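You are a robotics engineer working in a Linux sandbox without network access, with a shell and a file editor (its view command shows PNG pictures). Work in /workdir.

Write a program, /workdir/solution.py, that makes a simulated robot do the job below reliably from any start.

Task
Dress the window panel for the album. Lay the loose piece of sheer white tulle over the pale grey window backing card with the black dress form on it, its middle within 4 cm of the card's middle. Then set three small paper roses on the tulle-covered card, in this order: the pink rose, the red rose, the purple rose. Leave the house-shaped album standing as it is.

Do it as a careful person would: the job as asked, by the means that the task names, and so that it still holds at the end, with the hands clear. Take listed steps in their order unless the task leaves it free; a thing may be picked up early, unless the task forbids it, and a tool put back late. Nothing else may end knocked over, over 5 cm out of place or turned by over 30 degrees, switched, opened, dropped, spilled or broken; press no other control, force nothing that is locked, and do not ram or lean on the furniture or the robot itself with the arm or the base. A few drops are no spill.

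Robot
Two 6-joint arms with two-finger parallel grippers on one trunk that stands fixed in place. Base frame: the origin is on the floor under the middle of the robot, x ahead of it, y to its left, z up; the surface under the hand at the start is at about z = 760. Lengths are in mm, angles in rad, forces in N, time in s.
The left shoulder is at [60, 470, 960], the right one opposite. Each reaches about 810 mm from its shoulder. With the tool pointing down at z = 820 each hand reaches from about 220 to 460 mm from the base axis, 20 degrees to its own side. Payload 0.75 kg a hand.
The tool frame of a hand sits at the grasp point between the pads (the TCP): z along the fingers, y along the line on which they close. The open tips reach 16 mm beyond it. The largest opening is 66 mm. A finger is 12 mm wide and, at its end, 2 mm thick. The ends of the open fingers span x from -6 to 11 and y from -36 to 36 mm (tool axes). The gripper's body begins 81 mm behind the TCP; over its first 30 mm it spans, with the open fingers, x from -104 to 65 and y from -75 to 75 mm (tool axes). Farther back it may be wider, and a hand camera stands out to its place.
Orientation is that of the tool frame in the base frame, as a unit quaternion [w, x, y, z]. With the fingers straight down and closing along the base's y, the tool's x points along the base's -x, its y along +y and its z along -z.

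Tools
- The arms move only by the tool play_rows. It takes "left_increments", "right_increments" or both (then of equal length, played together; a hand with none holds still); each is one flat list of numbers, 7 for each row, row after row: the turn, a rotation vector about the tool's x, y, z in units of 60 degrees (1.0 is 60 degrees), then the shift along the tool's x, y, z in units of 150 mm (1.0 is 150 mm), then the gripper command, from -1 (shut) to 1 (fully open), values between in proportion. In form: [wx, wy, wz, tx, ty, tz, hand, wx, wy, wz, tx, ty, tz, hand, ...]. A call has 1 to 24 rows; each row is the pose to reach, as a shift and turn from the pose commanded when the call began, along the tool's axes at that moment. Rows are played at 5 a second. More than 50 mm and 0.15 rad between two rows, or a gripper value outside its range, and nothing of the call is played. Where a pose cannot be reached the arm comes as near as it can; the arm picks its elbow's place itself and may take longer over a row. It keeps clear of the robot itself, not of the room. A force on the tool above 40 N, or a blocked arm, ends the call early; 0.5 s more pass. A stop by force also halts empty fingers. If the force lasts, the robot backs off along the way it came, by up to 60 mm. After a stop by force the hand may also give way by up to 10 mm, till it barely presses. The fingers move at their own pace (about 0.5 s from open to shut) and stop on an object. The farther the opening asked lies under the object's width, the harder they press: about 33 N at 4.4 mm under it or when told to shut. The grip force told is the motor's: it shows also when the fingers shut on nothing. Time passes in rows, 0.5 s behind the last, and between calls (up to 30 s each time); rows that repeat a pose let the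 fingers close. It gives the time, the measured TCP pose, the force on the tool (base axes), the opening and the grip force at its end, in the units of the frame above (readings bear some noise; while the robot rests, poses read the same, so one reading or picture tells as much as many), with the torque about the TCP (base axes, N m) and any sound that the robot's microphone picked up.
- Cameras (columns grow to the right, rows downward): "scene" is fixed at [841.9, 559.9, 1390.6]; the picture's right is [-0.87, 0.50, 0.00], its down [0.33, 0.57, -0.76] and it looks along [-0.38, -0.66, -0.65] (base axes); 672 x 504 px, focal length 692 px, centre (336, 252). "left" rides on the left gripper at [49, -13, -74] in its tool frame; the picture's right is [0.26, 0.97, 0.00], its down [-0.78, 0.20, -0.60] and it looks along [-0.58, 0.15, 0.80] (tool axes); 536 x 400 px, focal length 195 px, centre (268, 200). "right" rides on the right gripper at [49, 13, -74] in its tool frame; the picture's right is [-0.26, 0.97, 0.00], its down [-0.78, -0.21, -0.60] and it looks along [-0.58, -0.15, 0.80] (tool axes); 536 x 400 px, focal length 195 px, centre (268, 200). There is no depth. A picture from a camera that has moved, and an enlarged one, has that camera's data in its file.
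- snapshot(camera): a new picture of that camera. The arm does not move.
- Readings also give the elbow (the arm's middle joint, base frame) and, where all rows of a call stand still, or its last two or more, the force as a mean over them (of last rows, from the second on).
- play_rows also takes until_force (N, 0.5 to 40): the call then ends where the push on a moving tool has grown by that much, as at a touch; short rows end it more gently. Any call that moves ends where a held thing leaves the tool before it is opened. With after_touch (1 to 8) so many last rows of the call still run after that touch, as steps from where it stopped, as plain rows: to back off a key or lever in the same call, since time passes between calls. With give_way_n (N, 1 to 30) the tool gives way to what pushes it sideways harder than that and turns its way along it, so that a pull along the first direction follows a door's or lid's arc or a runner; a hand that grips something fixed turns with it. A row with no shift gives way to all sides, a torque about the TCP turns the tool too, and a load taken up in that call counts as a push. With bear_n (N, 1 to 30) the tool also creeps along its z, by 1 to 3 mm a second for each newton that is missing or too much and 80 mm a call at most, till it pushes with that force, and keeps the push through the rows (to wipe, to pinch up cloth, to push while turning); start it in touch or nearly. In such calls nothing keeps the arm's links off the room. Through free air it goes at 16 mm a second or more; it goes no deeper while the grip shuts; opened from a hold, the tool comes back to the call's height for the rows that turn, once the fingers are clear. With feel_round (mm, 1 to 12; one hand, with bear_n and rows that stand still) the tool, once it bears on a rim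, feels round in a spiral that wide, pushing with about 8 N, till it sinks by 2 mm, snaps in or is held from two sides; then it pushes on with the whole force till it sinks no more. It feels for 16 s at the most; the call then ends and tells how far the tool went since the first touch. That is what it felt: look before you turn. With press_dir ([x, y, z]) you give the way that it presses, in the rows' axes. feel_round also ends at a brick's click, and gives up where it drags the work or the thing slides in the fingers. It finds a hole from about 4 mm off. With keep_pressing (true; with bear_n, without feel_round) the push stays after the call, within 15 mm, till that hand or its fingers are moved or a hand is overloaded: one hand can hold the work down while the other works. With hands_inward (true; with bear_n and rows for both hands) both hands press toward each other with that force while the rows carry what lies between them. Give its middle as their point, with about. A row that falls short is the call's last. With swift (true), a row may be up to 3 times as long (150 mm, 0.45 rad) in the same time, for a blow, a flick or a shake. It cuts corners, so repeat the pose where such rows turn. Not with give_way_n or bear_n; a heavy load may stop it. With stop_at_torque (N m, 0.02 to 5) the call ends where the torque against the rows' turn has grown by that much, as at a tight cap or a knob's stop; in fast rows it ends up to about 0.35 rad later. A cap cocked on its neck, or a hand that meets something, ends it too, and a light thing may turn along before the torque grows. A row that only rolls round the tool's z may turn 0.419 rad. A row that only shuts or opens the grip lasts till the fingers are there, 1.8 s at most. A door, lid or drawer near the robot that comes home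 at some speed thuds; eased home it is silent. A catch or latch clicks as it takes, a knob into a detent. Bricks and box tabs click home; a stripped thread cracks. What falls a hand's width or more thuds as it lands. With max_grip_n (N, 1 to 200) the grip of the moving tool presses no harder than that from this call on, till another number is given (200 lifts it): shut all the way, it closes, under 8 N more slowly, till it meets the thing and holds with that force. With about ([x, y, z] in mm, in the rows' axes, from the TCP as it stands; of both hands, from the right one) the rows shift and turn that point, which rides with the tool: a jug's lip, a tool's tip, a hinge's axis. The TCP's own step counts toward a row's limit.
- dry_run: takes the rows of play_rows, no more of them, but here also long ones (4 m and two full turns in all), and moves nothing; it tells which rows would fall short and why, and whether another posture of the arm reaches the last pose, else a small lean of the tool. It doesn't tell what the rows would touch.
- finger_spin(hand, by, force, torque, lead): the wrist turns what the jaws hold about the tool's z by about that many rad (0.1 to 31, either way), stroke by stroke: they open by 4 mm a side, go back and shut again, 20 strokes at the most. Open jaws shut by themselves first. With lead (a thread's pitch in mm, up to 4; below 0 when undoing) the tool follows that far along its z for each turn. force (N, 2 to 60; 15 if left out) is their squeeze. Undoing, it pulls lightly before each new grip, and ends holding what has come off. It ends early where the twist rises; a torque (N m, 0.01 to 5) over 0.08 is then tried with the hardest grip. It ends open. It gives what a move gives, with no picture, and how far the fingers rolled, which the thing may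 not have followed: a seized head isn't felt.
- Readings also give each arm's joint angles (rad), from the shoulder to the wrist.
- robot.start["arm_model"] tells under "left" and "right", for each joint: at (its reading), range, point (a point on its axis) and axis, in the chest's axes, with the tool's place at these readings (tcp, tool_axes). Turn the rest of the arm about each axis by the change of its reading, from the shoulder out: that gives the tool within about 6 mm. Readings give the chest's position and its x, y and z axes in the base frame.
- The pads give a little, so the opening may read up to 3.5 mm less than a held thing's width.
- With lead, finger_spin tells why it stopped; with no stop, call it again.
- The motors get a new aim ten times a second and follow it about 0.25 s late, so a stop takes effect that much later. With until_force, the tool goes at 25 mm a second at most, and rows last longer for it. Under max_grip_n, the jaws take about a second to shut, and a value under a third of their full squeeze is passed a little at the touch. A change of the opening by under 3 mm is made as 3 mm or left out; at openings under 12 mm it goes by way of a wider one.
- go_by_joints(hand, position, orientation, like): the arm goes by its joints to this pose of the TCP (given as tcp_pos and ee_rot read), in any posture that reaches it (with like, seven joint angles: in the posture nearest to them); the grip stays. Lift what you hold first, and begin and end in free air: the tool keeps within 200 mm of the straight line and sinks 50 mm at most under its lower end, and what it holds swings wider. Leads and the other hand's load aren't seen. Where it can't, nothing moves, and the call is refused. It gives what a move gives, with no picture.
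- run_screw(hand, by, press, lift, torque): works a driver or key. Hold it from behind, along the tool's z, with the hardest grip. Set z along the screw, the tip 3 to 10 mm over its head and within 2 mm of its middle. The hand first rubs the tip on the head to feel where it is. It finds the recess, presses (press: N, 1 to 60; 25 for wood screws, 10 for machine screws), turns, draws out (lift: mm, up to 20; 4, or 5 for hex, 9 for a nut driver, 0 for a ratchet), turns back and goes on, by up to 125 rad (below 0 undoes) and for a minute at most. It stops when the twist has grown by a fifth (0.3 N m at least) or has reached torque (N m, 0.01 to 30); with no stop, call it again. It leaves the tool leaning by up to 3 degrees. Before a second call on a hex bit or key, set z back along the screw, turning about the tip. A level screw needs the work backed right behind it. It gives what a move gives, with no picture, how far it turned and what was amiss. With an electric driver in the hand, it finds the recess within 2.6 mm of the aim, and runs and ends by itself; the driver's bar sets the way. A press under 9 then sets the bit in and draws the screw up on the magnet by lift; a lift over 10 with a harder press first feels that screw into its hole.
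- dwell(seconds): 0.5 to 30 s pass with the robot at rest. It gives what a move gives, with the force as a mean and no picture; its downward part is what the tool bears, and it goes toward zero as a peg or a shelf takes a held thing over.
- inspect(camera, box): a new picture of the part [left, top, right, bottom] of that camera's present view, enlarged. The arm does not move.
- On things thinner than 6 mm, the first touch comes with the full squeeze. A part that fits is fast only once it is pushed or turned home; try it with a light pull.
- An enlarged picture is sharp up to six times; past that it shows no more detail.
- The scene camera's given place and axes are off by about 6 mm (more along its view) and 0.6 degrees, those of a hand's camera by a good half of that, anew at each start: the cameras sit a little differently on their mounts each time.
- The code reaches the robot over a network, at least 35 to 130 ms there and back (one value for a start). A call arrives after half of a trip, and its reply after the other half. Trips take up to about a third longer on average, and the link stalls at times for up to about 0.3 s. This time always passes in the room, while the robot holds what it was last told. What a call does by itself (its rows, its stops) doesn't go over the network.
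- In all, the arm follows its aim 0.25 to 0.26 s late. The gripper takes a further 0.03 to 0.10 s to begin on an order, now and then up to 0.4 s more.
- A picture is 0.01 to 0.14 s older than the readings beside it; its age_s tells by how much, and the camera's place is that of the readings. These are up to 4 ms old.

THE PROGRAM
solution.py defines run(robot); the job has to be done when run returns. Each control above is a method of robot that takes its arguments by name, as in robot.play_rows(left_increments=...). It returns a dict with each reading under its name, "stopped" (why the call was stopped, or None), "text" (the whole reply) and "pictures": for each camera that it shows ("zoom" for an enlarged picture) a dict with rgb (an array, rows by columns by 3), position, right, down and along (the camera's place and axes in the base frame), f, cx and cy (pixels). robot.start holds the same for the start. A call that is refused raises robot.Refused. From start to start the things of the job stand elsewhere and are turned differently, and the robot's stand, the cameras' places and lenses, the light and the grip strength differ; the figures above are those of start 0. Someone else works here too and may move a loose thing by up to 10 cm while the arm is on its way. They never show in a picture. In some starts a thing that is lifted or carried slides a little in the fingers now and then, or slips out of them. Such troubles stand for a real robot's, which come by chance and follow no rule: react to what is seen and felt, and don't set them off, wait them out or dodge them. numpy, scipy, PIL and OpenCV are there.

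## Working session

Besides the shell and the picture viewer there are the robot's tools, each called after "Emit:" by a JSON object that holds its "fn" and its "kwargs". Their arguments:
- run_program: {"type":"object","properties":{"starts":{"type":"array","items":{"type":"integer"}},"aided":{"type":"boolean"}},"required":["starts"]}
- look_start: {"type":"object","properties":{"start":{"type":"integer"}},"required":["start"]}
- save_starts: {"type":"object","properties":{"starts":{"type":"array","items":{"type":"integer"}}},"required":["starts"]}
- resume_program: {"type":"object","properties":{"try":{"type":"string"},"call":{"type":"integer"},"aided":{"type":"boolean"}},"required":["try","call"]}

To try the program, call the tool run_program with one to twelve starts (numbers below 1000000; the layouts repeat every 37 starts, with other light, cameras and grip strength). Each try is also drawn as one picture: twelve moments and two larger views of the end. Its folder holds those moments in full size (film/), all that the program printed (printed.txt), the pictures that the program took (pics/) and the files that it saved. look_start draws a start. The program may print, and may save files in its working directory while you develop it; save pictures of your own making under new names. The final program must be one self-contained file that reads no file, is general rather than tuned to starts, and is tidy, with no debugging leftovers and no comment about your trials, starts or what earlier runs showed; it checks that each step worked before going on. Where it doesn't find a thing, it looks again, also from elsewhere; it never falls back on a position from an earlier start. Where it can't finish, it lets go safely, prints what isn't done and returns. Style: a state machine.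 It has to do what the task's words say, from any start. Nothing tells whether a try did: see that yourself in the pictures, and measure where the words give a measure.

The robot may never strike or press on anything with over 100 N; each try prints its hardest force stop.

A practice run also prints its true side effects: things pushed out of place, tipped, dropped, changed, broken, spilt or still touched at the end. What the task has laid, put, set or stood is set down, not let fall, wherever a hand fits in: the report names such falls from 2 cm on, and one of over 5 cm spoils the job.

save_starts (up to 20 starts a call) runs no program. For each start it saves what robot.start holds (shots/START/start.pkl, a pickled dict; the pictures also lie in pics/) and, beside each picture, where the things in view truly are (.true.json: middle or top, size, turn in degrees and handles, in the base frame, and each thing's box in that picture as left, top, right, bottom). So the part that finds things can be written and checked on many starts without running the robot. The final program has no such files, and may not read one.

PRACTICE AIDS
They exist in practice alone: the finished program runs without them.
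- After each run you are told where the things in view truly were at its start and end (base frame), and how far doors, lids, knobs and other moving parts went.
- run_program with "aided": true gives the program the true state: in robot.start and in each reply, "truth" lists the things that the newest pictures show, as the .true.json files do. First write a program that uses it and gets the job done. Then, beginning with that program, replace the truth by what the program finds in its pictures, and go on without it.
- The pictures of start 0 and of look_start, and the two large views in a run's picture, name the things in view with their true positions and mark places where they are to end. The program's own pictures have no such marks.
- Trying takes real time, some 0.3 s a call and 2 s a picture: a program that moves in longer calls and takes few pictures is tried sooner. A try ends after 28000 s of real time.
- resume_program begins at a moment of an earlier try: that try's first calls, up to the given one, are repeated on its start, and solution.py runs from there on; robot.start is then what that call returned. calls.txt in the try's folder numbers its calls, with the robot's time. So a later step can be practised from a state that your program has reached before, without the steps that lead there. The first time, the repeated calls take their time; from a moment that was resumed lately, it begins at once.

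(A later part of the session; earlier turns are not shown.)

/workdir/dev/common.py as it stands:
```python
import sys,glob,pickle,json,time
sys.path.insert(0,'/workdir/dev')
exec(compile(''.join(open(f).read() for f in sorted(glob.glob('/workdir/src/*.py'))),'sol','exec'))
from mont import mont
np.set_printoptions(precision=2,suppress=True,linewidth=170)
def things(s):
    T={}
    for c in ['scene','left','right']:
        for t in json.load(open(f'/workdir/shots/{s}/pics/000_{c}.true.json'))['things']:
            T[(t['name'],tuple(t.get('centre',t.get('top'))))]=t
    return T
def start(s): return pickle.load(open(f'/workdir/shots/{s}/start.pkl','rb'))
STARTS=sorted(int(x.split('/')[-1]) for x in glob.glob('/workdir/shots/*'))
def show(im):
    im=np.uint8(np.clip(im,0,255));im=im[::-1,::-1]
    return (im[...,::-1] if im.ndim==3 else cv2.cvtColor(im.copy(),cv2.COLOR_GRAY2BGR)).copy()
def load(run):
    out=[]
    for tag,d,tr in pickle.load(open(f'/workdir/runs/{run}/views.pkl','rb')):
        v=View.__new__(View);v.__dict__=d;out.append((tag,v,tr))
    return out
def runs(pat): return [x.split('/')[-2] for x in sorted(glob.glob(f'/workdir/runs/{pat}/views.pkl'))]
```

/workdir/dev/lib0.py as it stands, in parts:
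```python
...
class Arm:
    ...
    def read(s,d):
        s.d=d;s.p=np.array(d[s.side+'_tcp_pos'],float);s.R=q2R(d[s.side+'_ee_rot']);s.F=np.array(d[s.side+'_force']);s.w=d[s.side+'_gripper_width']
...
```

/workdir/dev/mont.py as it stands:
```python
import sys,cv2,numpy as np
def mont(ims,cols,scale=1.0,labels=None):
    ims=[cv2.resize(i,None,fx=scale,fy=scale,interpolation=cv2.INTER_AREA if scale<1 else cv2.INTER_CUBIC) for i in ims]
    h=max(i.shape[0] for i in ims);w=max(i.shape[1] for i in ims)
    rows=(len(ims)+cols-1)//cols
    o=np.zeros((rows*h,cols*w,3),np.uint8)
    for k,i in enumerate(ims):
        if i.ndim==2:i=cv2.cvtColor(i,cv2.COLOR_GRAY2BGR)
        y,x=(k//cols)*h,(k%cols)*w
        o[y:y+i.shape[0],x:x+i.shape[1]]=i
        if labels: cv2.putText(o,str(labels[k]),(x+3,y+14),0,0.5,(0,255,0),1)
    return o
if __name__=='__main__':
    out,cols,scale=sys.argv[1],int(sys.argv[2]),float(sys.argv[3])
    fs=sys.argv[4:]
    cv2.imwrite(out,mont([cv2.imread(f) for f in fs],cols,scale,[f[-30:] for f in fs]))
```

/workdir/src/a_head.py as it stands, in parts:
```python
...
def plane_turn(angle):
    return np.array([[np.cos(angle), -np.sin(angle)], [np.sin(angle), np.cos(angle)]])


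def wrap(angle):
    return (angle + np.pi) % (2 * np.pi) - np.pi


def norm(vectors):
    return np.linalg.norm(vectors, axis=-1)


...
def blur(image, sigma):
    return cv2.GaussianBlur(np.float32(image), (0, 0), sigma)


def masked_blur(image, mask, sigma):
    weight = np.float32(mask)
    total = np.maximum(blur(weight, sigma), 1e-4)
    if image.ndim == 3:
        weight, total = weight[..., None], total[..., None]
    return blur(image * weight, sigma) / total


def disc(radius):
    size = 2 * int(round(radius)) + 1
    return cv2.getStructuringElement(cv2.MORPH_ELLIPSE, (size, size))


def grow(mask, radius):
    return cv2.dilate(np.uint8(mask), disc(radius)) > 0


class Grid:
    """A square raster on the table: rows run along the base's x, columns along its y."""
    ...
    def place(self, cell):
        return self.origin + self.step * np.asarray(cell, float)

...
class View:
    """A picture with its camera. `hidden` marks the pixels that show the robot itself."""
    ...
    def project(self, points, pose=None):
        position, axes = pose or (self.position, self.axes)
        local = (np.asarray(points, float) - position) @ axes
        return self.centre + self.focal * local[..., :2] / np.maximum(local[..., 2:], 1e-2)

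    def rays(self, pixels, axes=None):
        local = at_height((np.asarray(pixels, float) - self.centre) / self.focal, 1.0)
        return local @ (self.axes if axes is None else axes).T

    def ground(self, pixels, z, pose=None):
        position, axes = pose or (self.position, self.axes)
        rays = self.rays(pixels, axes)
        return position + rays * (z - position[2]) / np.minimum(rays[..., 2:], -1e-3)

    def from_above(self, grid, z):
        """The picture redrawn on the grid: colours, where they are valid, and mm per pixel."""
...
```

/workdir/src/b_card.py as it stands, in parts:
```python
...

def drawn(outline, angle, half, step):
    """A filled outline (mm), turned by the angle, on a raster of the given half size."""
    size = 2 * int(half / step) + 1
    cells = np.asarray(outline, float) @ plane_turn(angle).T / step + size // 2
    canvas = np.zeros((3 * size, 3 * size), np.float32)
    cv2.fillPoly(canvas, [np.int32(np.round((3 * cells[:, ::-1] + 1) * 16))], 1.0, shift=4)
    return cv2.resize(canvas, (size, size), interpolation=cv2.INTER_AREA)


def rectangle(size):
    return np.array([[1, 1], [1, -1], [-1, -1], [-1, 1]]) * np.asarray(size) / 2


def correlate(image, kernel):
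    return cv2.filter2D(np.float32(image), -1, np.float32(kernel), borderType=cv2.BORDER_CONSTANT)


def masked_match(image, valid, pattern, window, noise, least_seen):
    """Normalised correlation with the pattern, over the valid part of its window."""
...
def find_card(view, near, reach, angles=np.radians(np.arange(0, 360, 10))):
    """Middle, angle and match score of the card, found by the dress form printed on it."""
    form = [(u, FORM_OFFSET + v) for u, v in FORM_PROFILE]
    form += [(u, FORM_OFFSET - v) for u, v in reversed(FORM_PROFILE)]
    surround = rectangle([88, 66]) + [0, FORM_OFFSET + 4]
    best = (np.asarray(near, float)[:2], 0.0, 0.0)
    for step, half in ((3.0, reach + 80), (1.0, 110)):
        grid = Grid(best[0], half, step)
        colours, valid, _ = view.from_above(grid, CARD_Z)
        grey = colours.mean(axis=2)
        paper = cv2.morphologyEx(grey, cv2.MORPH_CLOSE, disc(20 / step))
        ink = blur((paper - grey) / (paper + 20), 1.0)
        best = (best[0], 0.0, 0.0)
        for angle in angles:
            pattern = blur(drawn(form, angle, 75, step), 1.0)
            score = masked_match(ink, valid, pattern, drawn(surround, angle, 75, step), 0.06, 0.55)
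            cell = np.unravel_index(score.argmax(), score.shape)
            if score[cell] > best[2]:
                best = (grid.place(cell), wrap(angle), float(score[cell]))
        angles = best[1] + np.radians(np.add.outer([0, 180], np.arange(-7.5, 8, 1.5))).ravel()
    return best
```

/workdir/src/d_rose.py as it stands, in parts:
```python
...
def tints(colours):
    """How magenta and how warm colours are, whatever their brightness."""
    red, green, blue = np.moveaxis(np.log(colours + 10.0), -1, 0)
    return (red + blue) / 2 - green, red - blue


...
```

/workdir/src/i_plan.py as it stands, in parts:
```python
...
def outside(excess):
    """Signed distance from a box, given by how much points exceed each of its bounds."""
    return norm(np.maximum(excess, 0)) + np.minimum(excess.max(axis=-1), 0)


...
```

```bash
cd /workdir; d=$(ls -d runs/012*); cat $d/log.txt; python dev/mont.py dev/m1.png 4 0.46 $(ls $d/pics/*zoom.png)
```

```text
start [460.2, -47.9, 781.9] 19.2 [463.0, -75.0, 767.0] 776.0 [408.0, -30.0, 762.0] [480.0, -27.0, 773.0]
down [460.2, -48.6, 781.2] 19.2 [456.0, -69.0, 766.0] 776.0 [416.0, -10.0, 764.0] [480.0, -30.0, 776.0]
down [460.4, -49.1, 780.7] 19.2 [463.0, -32.0, 765.0] 781.0 [510.0, 20.0, 762.0] [514.0, -53.0, 781.0]
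down [460.7, -49.5, 780.6] 19.2 [466.0, -30.0, 765.0] 781.0 [513.0, 22.0, 762.0] [518.0, -51.0, 781.0]
wait [460.9, -49.8, 780.6] 19.2 [466.0, -30.0, 765.0] 781.0 [513.0, 22.0, 762.0] [518.0, -51.0, 781.0]
up [460.8, -49.8, 780.6] 19.2 [466.0, -30.0, 765.0] 781.0 [513.0, 22.0, 762.0] [518.0, -51.0, 781.0]
open [460.4, -48.6, 779.8] 29.4 [466.0, -30.0, 765.0] 780.0 [513.0, 22.0, 762.0] [518.0, -51.0, 780.0]
wait [460.3, -48.6, 779.8] 29.4 [466.0, -30.0, 765.0] 780.0 [513.0, 22.0, 762.0] [518.0, -51.0, 780.0]
up [459.4, -47.7, 779.6] 29.4 [465.0, -29.0, 765.0] 780.0 [512.0, 23.0, 762.0] [517.0, -50.0, 780.0]
up [457.7, -46.2, 779.7] 29.4 [463.0, -27.0, 765.0] 780.0 [511.0, 25.0, 762.0] [515.0, -49.0, 780.0]
up [456.5, -44.8, 781.5] 29.4 [462.0, -26.0, 765.0] 780.0 [509.0, 26.0, 762.0] [515.0, -47.0, 780.0]
up [456.7, -45.1, 789.9] 29.4 [462.0, -26.0, 765.0] 779.0 [509.0, 26.0, 762.0] [515.0, -47.0, 779.0]
```

View /workdir/dev/m1.png

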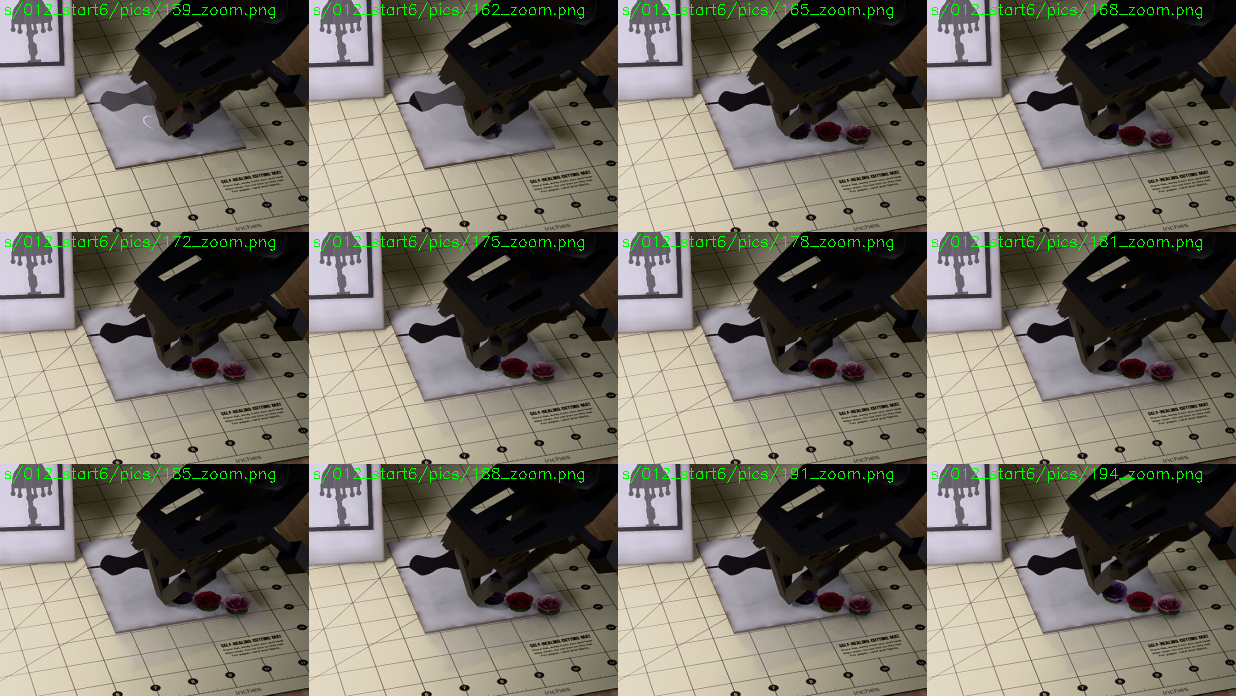

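```bash
cd /workdir; cat >> src/c_match.py <<'E'


def raised_points(first, second):
    """Points that stand well above the table, triangulated from two nearby views."""
    pixels = np.moveaxis(np.indices(first.hidden.shape)[::-1], 0, -1)
    same_on_table = np.float32(second.project(first.ground(pixels, TABLE_Z)))
    greys = [np.uint8(16 * np.sqrt(blur(view.rgb.mean(axis=2), 0.7))) for view in (first, second)]
    greys[1] = cv2.remap(greys[1], same_on_table, None, cv2.INTER_LINEAR, borderMode=cv2.BORDER_REPLICATE)
    blocked = grow(first.hidden | (cv2.remap(np.uint8(~second.hidden), same_on_table, None, cv2.INTER_NEAREST) == 0), 6)
    corners = cv2.goodFeaturesToTrack(greys[0], 900, 0.003, 4, mask=np.uint8(~blocked))
    if corners is None:
        return np.zeros((0, 3))
    moved = cv2.calcOpticalFlowPyrLK(greys[0], greys[1], corners, None, winSize=(13, 13), maxLevel=2)[0]
    back = cv2.calcOpticalFlowPyrLK(greys[1], greys[0], moved, None, winSize=(13, 13), maxLevel=2)[0]
    rays_a = first.rays(corners[:, 0])
    rays_b = first.ground(moved[:, 0], TABLE_Z) - second.position
    across, baseline = np.cross(rays_a, rays_b), second.position - first.position
    depth = (np.cross(baseline, rays_b) * across).sum(axis=1) / np.maximum(norm(across) ** 2, 1e-9)
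    gap = np.abs(across @ baseline) / np.maximum(norm(across), 1e-9)
    points = first.position + depth[:, None] * rays_a
    sound = (norm(back - corners)[:, 0] < 0.5) & (gap * first.focal < 0.8 * depth) & (depth < 550)
    return points[sound & (points[:, 2] > TABLE_Z + 45) & (points[:, 2] < first.position[2] - 90)]


def without_strays(points):
    if len(points) == 0:
        return points
    return points[cKDTree(points).query_ball_point(points, 25, return_length=True) >= 5]
E
cat > dev/t_st.py <<'E'
from common import *
ims=[];lab=[]
for r in runs(sys.argv[1]):
    L=load(r);V=[v for tag,v,tr in L if tag=='pan'];s=int(r.split('start')[1])%37
    t0=time.time();P=without_strays(np.vstack([raised_points(a,b) for a,b in zip(V,V[1:])]));print(r,len(P),round(time.time()-t0,2))
    im=np.full((400,400,3),255,np.uint8);T=things(s);c=np.array([k[1] for k in T if k[0]=='window backing'][0][:2])
    f=lambda p:(int(200-(p[1]-c[1])/2.5),int(200-(p[0]-c[0])/2.5))
    for k,t in T.items():
        if k[0] in('mini album','window backing','album cover') and 'size' in t and 'yaw' in t:cv2.polylines(im,[np.int32([f(p) for p in rectangle(t['size'][:2])@plane_turn(np.radians(t['yaw'])).T+k[1][:2]])],True,(0,160,0))
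        if k[0] in('paper rose','tulle piece','album cover'):cv2.circle(im,f(k[1]),4,(0,160,0))
    for p in P:h=(p[2]-800)/200;cv2.circle(im,f(p),1,(255*(1-h),0,255*h),-1)
    cv2.rectangle(im,(0,0),(399,399),(0,0,0));ims.append(im);lab.append(r)
cv2.imwrite('dev/m1.png',mont(ims,4,0.8,lab))
E
python dev/t_st.py '01[01]*'
```

```text
010_start12 37 0.37
010_start3 21 0.23
011_start1 31 0.2
011_start4 27 0.18
011_start6 47 0.18
011_start7 205 0.17
011_start9 23 0.17
```

View /workdir/dev/m1.png

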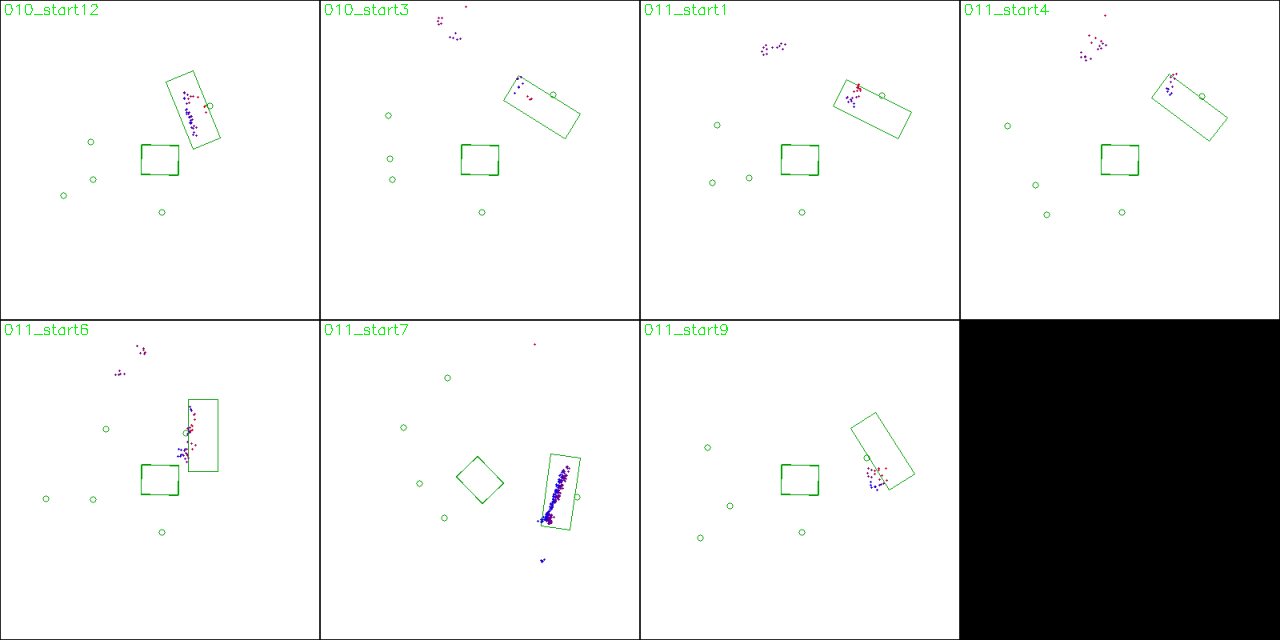

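```bash
cd /workdir; cat > src/e_tulle.py <<'E'


# ---------------------------------------------------------------- finding the tulle

def outline_evidence(view, grid, card):
    """On bare table the tulle shows as a cooler patch. Summed over a patch, this gives how well its edge shows."""
    colours, valid, coarseness = view.from_above(grid, TABLE_Z + 2)
    colours = masked_blur(colours, valid, 2.0 / grid.step)
    shade = np.log(colours.mean(axis=2) + 10)
    harsh = norm(np.dstack(np.gradient(shade, grid.step))) > 0.045
    usable = ~grow(~valid | harsh, 6 / grid.step) & (coarseness < 6) & (depth_inside(grid.xy, card, CARD_SIZE) < -12)
    slope = np.dstack(np.gradient(tints(colours)[1], grid.step))
    slope *= (usable / np.hypot(norm(slope), 0.008))[..., None]
    spread = np.gradient(slope[..., 0], axis=0) + np.gradient(slope[..., 1], axis=1)
    return spread * grid.step / (16 * TULLE_SIZE.sum())


def fit_tulle(evidence, grid, bias=0.0):
    """The tulle-sized rectangle that takes in the most evidence."""
    best = Sheet(grid.xy[0, 0], 0.0, -np.inf)
    for angle in np.radians(np.arange(-90, 90, 5)):
        score = correlate(evidence, blur(drawn(rectangle(TULLE_SIZE), angle, 80, grid.step), 2.0 / grid.step)) + bias
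        cell = np.unravel_index(score.argmax(), score.shape)
        if score[cell] > best.score:
            best = Sheet(grid.place(cell), angle, float(score[cell]))
    return best
E
python - <<'E'
s=open('/workdir/src/b_card.py').read()
s=s.replace('''

def drawn(''','''
Sheet = namedtuple("Sheet", "middle angle score")


def depth_inside(places, sheet, size):
    """How far places lie inside the edge of a rectangular sheet; below zero they are outside."""
    return (size / 2 - np.abs((places - sheet.middle) @ plane_turn(sheet.angle))).min(axis=-1)


def ink_on(colours, step):
    """How much darker than the paper round it each place is."""
    grey = colours.mean(axis=2)
    paper = cv2.morphologyEx(grey, cv2.MORPH_CLOSE, disc(20 / step))
    return (paper - grey) / (paper + 20)


def drawn(''',1)
i=s.index("    best = (np.asarray(near")
s=s[:i]+'''    best = Sheet(np.asarray(near, float)[:2], 0.0, 0.0)
    for step, half in ((3.0, reach + 80), (1.0, 110)):
        grid = Grid(best.middle, half, step)
        colours, valid, _ = view.from_above(grid, CARD_Z)
        ink = blur(ink_on(colours, step), 1.0)
        best = best._replace(score=0.0)
        for angle in angles:
            pattern = blur(drawn(form, angle, 75, step), 1.0)
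            score = masked_match(ink, valid, pattern, drawn(surround, angle, 75, step), 0.06, 0.55)
            cell = np.unravel_index(score.argmax(), score.shape)
            if score[cell] > best.score:
                best = Sheet(grid.place(cell), wrap(angle), float(score[cell]))
        angles = best.angle + np.radians(np.add.outer([0, 180], np.arange(-7.5, 8, 1.5))).ravel()
    return best
'''
open('/workdir/src/b_card.py','w').write(s)
E
cat > dev/t_tul2.py <<'E'
from common import *
ims=[];lab=[]
def one(name,v,s,t):
    T=things(s);k=[x for kk,x in T.items() if kk[0]=='window backing'][0];c=np.array(k.get('centre',k.get('top'))[:2]);card=Sheet(c,np.radians(k['yaw']+90),1)
    g=Grid(c,330,2.0);E=outline_evidence(v,g,card);f=fit_tulle(E,g)
    o=fit_tulle(E,g,-9.*(norm(g.xy-t)<45));tr=fit_tulle(E,g,-9.*(norm(g.xy-t)>25))
    return '%s %.2f/%.2f(%d,%d,%d)'%(name,tr.score,o.score,*(tr.middle-t),np.degrees(tr.angle))
if sys.argv[1]=='s':
  for s in STARTS:
    st=start(s);t=np.array([k[1] for k in things(s) if k[0]=='tulle piece'][0][:2])
    print(one(str(s),View(st['pictures']['scene']),s,t),end='  ')
else:
  for r in runs(sys.argv[1]):
    s=int(r.split('start')[1])%37;t=np.array([k[1] for k in things(s) if k[0]=='tulle piece'][0][:2]);seen=set()
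    print(r,*[one(tag,v,s,t) for tag,v,tr in load(r) if tag in('tulle_wood','tulle_wood_z','tulle_low','zoomcal','scene') and not(tag in seen or seen.add(tag))])
E
python dev/t_tul2.py s; echo; python dev/t_tul2.py '01[01]*'
```

```text
0 0.04/0.05(-23,-1,0)  1 0.09/0.05(-5,-5,5)  2 0.02/0.05(-6,-8,45)  3 0.04/0.06(-1,3,5)  4 0.05/0.06(1,-3,5)  5 0.05/0.06(5,-1,0)  6 0.07/0.05(-5,-3,5)  7 0.10/0.05(0,-14,-40)  8 0.08/0.06(-3,-3,5)  9 0.04/0.05(-21,-7,0)  10 0.06/0.05(7,-5,5)  11 0.06/0.06(-1,5,5)  12 0.09/0.05(-7,-7,5)  13 0.09/0.05(-1,7,5)  14 0.05/0.05(-2,2,-40)  15 0.10/0.05(13,17,5)  16 0.05/0.05(-3,7,5)  17 0.07/0.06(9,-7,5)  18 0.04/0.05(-19,-9,0)  19 0.04/0.06(-21,-13,80)  20 0.09/0.05(3,1,5)  21 0.09/0.06(1,21,5)  22 0.09/0.06(5,-1,5)  23 0.06/0.06(-1,-5,5)  24 0.05/0.05(1,13,85)  25 0.08/0.05(-15,-1,5)  26 0.06/0.05(11,-7,5)  27 0.09/0.05(11,-11,5)  28 0.04/0.05(17,-7,5)  29 0.05/0.06(9,-5,5)  30 0.09/0.05(5,-3,5)  31 0.06/0.05(9,-7,5)  32 0.02/0.04(0,10,25)  33 0.05/0.05(-9,-3,5)  34 0.05/0.06(11,-11,5)  35 0.07/0.05(7,5,0)  36 0.09/0.05(-1,11,5)  37 0.04/0.05(-13,-7,5)  39 0.04/0.05(-2,-10,50)  76 0.03/0.06(-24,6,65)  
010_start12 scene 0.09/0.06(-5,5,5) zoomcal 0.09/0.05(-5,5,5) tulle_wood 0.08/0.05(-5,7,5) tulle_wood_z 0.09/0.04(-5,5,5)
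010_start3 scene 0.04/0.06(-3,1,5) zoomcal 0.04/0.05(-23,-1,0) tulle_wood 0.03/0.03(-13,-5,85) tulle_wood_z 0.04/0.04(-3,1,5)
011_start1 scene 0.09/0.05(-5,-5,5) zoomcal 0.09/0.05(-5,-3,5) tulle_wood 0.09/0.04(-5,-3,5) tulle_wood_z 0.07/0.04(-5,-5,5) tulle_low 0.03/0.03(-23,-7,0)
011_start4 scene 0.09/0.06(-11,1,5) zoomcal 0.10/0.05(-11,1,5) tulle_wood 0.09/0.04(-11,1,5) tulle_wood_z 0.09/0.05(-11,1,5) tulle_low 0.05/0.03(-9,-3,10)
011_start6 scene 0.09/0.05(3,1,5) zoomcal 0.07/0.05(5,1,5) tulle_wood 0.02/0.05(7,1,0) tulle_wood_z 0.04/0.04(-1,15,-90) tulle_low 0.05/0.03(5,1,5)
011_start7 scene 0.10/0.05(2,2,-40) zoomcal 0.10/0.05(2,2,-40) tulle_wood 0.05/0.04(0,-2,-40) tulle_wood_z 0.09/0.05(2,0,-40) tulle_low 0.05/0.04(0,-2,-40)
011_start9 scene 0.04/0.05(-19,-5,0) zoomcal 0.04/0.04(-19,5,0) tulle_wood 0.03/0.04(1,-1,5) tulle_wood_z 0.04/0.04(-19,1,0) tulle_low 0.03/0.03(-17,-17,0)
```

```bash
cd /workdir; cat > dev/t_tul3.py <<'E'
from common import *
ims=[];lab=[]
for r in runs(sys.argv[1]):
    s=int(r.split('start')[1])%37;t=np.array([k[1] for k in things(s) if k[0]=='tulle piece'][0][:2])
    for tag,v,tr in load(r):
        if tag in('tulle_wood','zoomcal'):
            g=Grid(t,100,1.5);c,va,_=v.from_above(g,762);c=masked_blur(c,va,1);m,w=tints(c);b=np.log(c[...,2]+10);i=norm(g.xy-t)<70
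            ims+=[show(c*va[...,None]*110/np.median(c[i])),show(128-(w-np.median(w[i]))*400),show(128+(b-np.median(b[i]))*250)];lab+=[r[9:]+tag,'','']
cv2.imwrite('dev/m1.png',mont(ims,6,1.1,lab))
E
python dev/t_tul3.py '01[01]*'
```

```text
/workdir/dev/t_tul3.py:8: RuntimeWarning: divide by zero encountered in divide
  ims+=[show(c*va[...,None]*110/np.median(c[i])),show(128-(w-np.median(w[i]))*400),show(128+(b-np.median(b[i]))*250)];lab+=[r[9:]+tag,'','']
/workdir/dev/t_tul3.py:8: RuntimeWarning: invalid value encountered in divide
  ims+=[show(c*va[...,None]*110/np.median(c[i])),show(128-(w-np.median(w[i]))*400),show(128+(b-np.median(b[i]))*250)];lab+=[r[9:]+tag,'','']
/workdir/dev/common.py:15: RuntimeWarning: invalid value encountered in cast
  im=np.uint8(np.clip(im,0,255));im=im[::-1,::-1]
```

View /workdir/dev/m1.png

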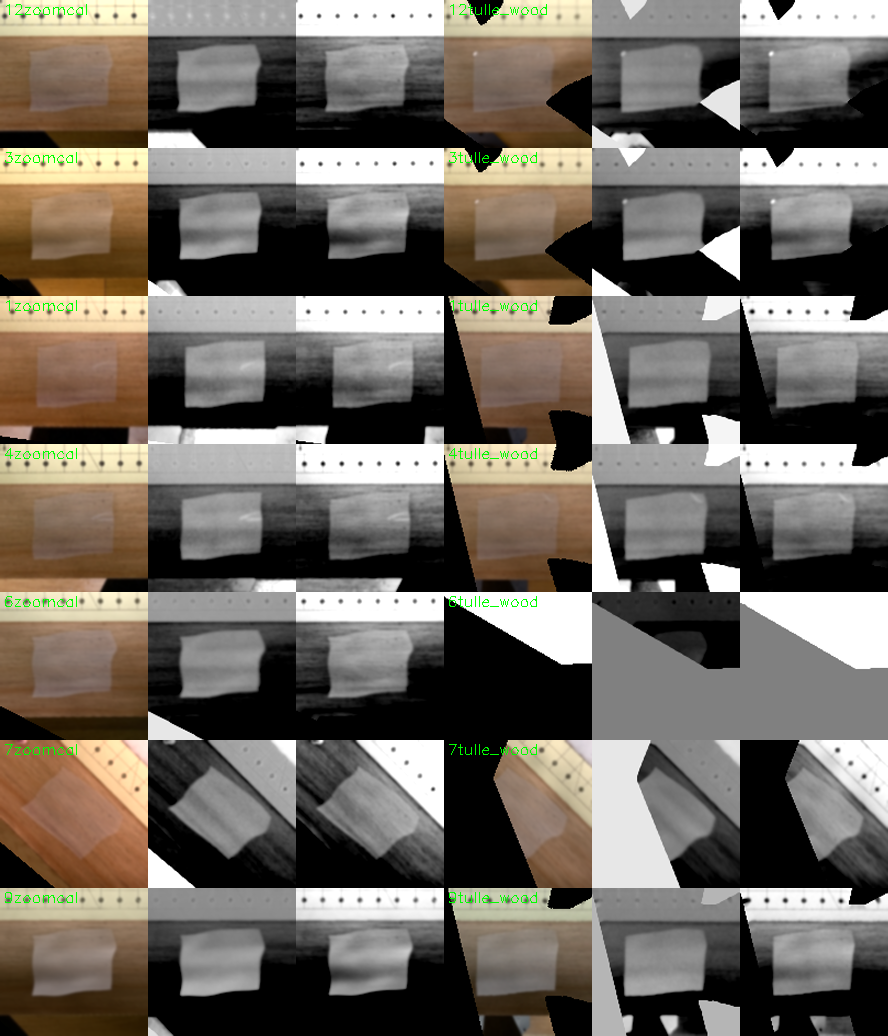

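```bash
cd /workdir; python - <<'E'
s=open('src/e_tulle.py').read()
a=s.index("    colours = masked_blur");b=s.index("def fit_tulle")
s=s[:a]+'''    usable = ~grow(~valid, 4 / grid.step) & (coarseness < 6) & (depth_inside(grid.xy, card, CARD_SIZE) < -12)
    slope = np.dstack(np.gradient(masked_blur(tints(colours)[1], valid, 2.5 / grid.step), grid.step))
    slope *= (usable * norm(slope) / (norm(slope) ** 2 + 0.008 ** 2))[..., None]
    spread = np.gradient(slope[..., 0], axis=0) + np.gradient(slope[..., 1], axis=1)
    return spread * grid.step / (2 * TULLE_SIZE.sum())


'''+s[b:]
open('src/e_tulle.py','w').write(s)
E
python dev/t_tul2.py s; echo; python dev/t_tul2.py '01[01]*'
```

```text
0 0.74/0.48(7,-1,5)  1 0.71/0.50(-5,-5,5)  2 0.58/0.55(-8,-8,45)  3 0.70/0.53(-3,9,5)  4 0.53/0.55(1,-1,5)  5 0.39/0.49(11,1,-5)  6 0.77/0.52(-7,-3,5)  7 0.69/0.42(0,-14,-40)  8 0.66/0.43(-5,-3,5)  9 0.72/0.40(-3,-1,0)  10 0.70/0.43(7,-5,5)  11 0.76/0.50(-1,7,5)  12 0.70/0.41(-7,-7,5)  13 0.67/0.51(-1,9,5)  14 0.55/0.61(-2,2,-40)  15 0.66/0.45(13,17,5)  16 0.71/0.42(-5,11,5)  17 0.65/0.45(9,-7,5)  18 0.55/0.43(-3,-9,5)  19 0.51/0.49(-7,-3,-5)  20 0.71/0.46(3,1,5)  21 0.72/0.56(1,19,5)  22 0.65/0.54(5,-1,5)  23 0.64/0.57(-3,-3,5)  24 0.60/0.51(5,1,5)  25 0.61/0.56(-17,1,5)  26 0.53/0.70(11,-7,5)  27 0.76/0.52(11,-11,5)  28 0.53/0.47(15,-5,5)  29 0.52/0.46(7,-3,5)  30 0.66/0.45(5,-3,5)  31 0.69/0.59(7,-5,5)  32 0.70/0.54(-4,-6,50)  33 0.67/0.42(-11,-1,5)  34 0.73/0.44(11,-9,5)  35 0.70/0.46(7,7,5)  36 0.70/0.49(-1,11,5)  37 0.74/0.54(-15,-5,5)  39 0.58/0.44(-2,-10,50)  76 0.50/0.50(8,18,45)  
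010_start12 scene 0.72/0.41(-5,7,5) zoomcal 0.75/0.43(-5,7,5) tulle_wood 0.69/0.32(-5,7,5) tulle_wood_z 0.74/0.33(-5,7,5)
010_start3 scene 0.76/0.44(-5,5,5) zoomcal 0.78/0.44(-5,3,5) tulle_wood 0.71/0.36(-5,5,5) tulle_wood_z 0.77/0.33(-5,5,5)
011_start1 scene 0.70/0.50(-5,-3,5) zoomcal 0.75/0.39(-5,-3,5) tulle_wood 0.69/0.33(-5,-3,5) tulle_wood_z 0.72/0.45(-5,-3,5) tulle_low 0.39/0.24(-3,-7,5)
011_start4 scene 0.69/0.53(-11,1,5) zoomcal 0.74/0.41(-11,1,5) tulle_wood 0.71/0.34(-11,1,5) tulle_wood_z 0.67/0.39(-9,1,5) tulle_low 0.48/0.26(-11,-1,5)
011_start6 scene 0.76/0.47(3,1,5) zoomcal 0.74/0.47(3,3,5) tulle_wood 0.21/0.33(-5,-17,-85) tulle_wood_z 0.69/0.45(3,3,5) tulle_low 0.58/0.29(5,1,5)
011_start7 scene 0.69/0.42(2,0,-40) zoomcal 0.75/0.45(2,0,-40) tulle_wood 0.37/0.32(0,-2,-40) tulle_wood_z 0.73/0.44(2,0,-40) tulle_low 0.37/0.32(0,-2,-40)
011_start9 scene 0.72/0.40(-1,1,5) zoomcal 0.75/0.41(1,1,5) tulle_wood 0.70/0.31(1,3,5) tulle_wood_z 0.73/0.34(1,1,5) tulle_low 0.35/0.23(1,7,5)
```

```bash
cd /workdir; cat > dev/t_h.py <<'E'
from common import *
ims=[];lab=[]
for r in runs(sys.argv[1]):
    for tag,v,tr in load(r):
        if tag.endswith('_held'):
            im=np.uint8(255*(v.rgb[...,::-1]/255)**.7);e=grow(v.hidden,1)&~v.hidden;im[e]=(0,255,0);ims.append(im[100:210,205:325]);lab.append(r[9:]+tag[4])
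        if tag=='end_z':ims.append(cv2.resize(v.rgb[120:384,192:480,::-1],(120,110),interpolation=cv2.INTER_AREA));lab.append('')
cv2.imwrite('dev/m1.png',mont(ims,4,2,lab))
E
python dev/t_h.py '011_start[169]'; grep '^set' runs/011_start1/log.txt | grep -o '\[(\[.*' 
```

```text
[([460.0, -54.0, 768.0], 2), ([576.0, 232.0, 764.0], 0), ([411.0, 131.0, 764.0], 0)]
[([463.0, -59.0, 767.0], 0), ([464.0, -34.0, 768.0], 3), ([411.0, 131.0, 764.0], 0)]
[([450.0, -56.0, 772.0], 71), ([462.0, -34.0, 768.0], 3), ([462.0, -5.0, 767.0], 0)]
```

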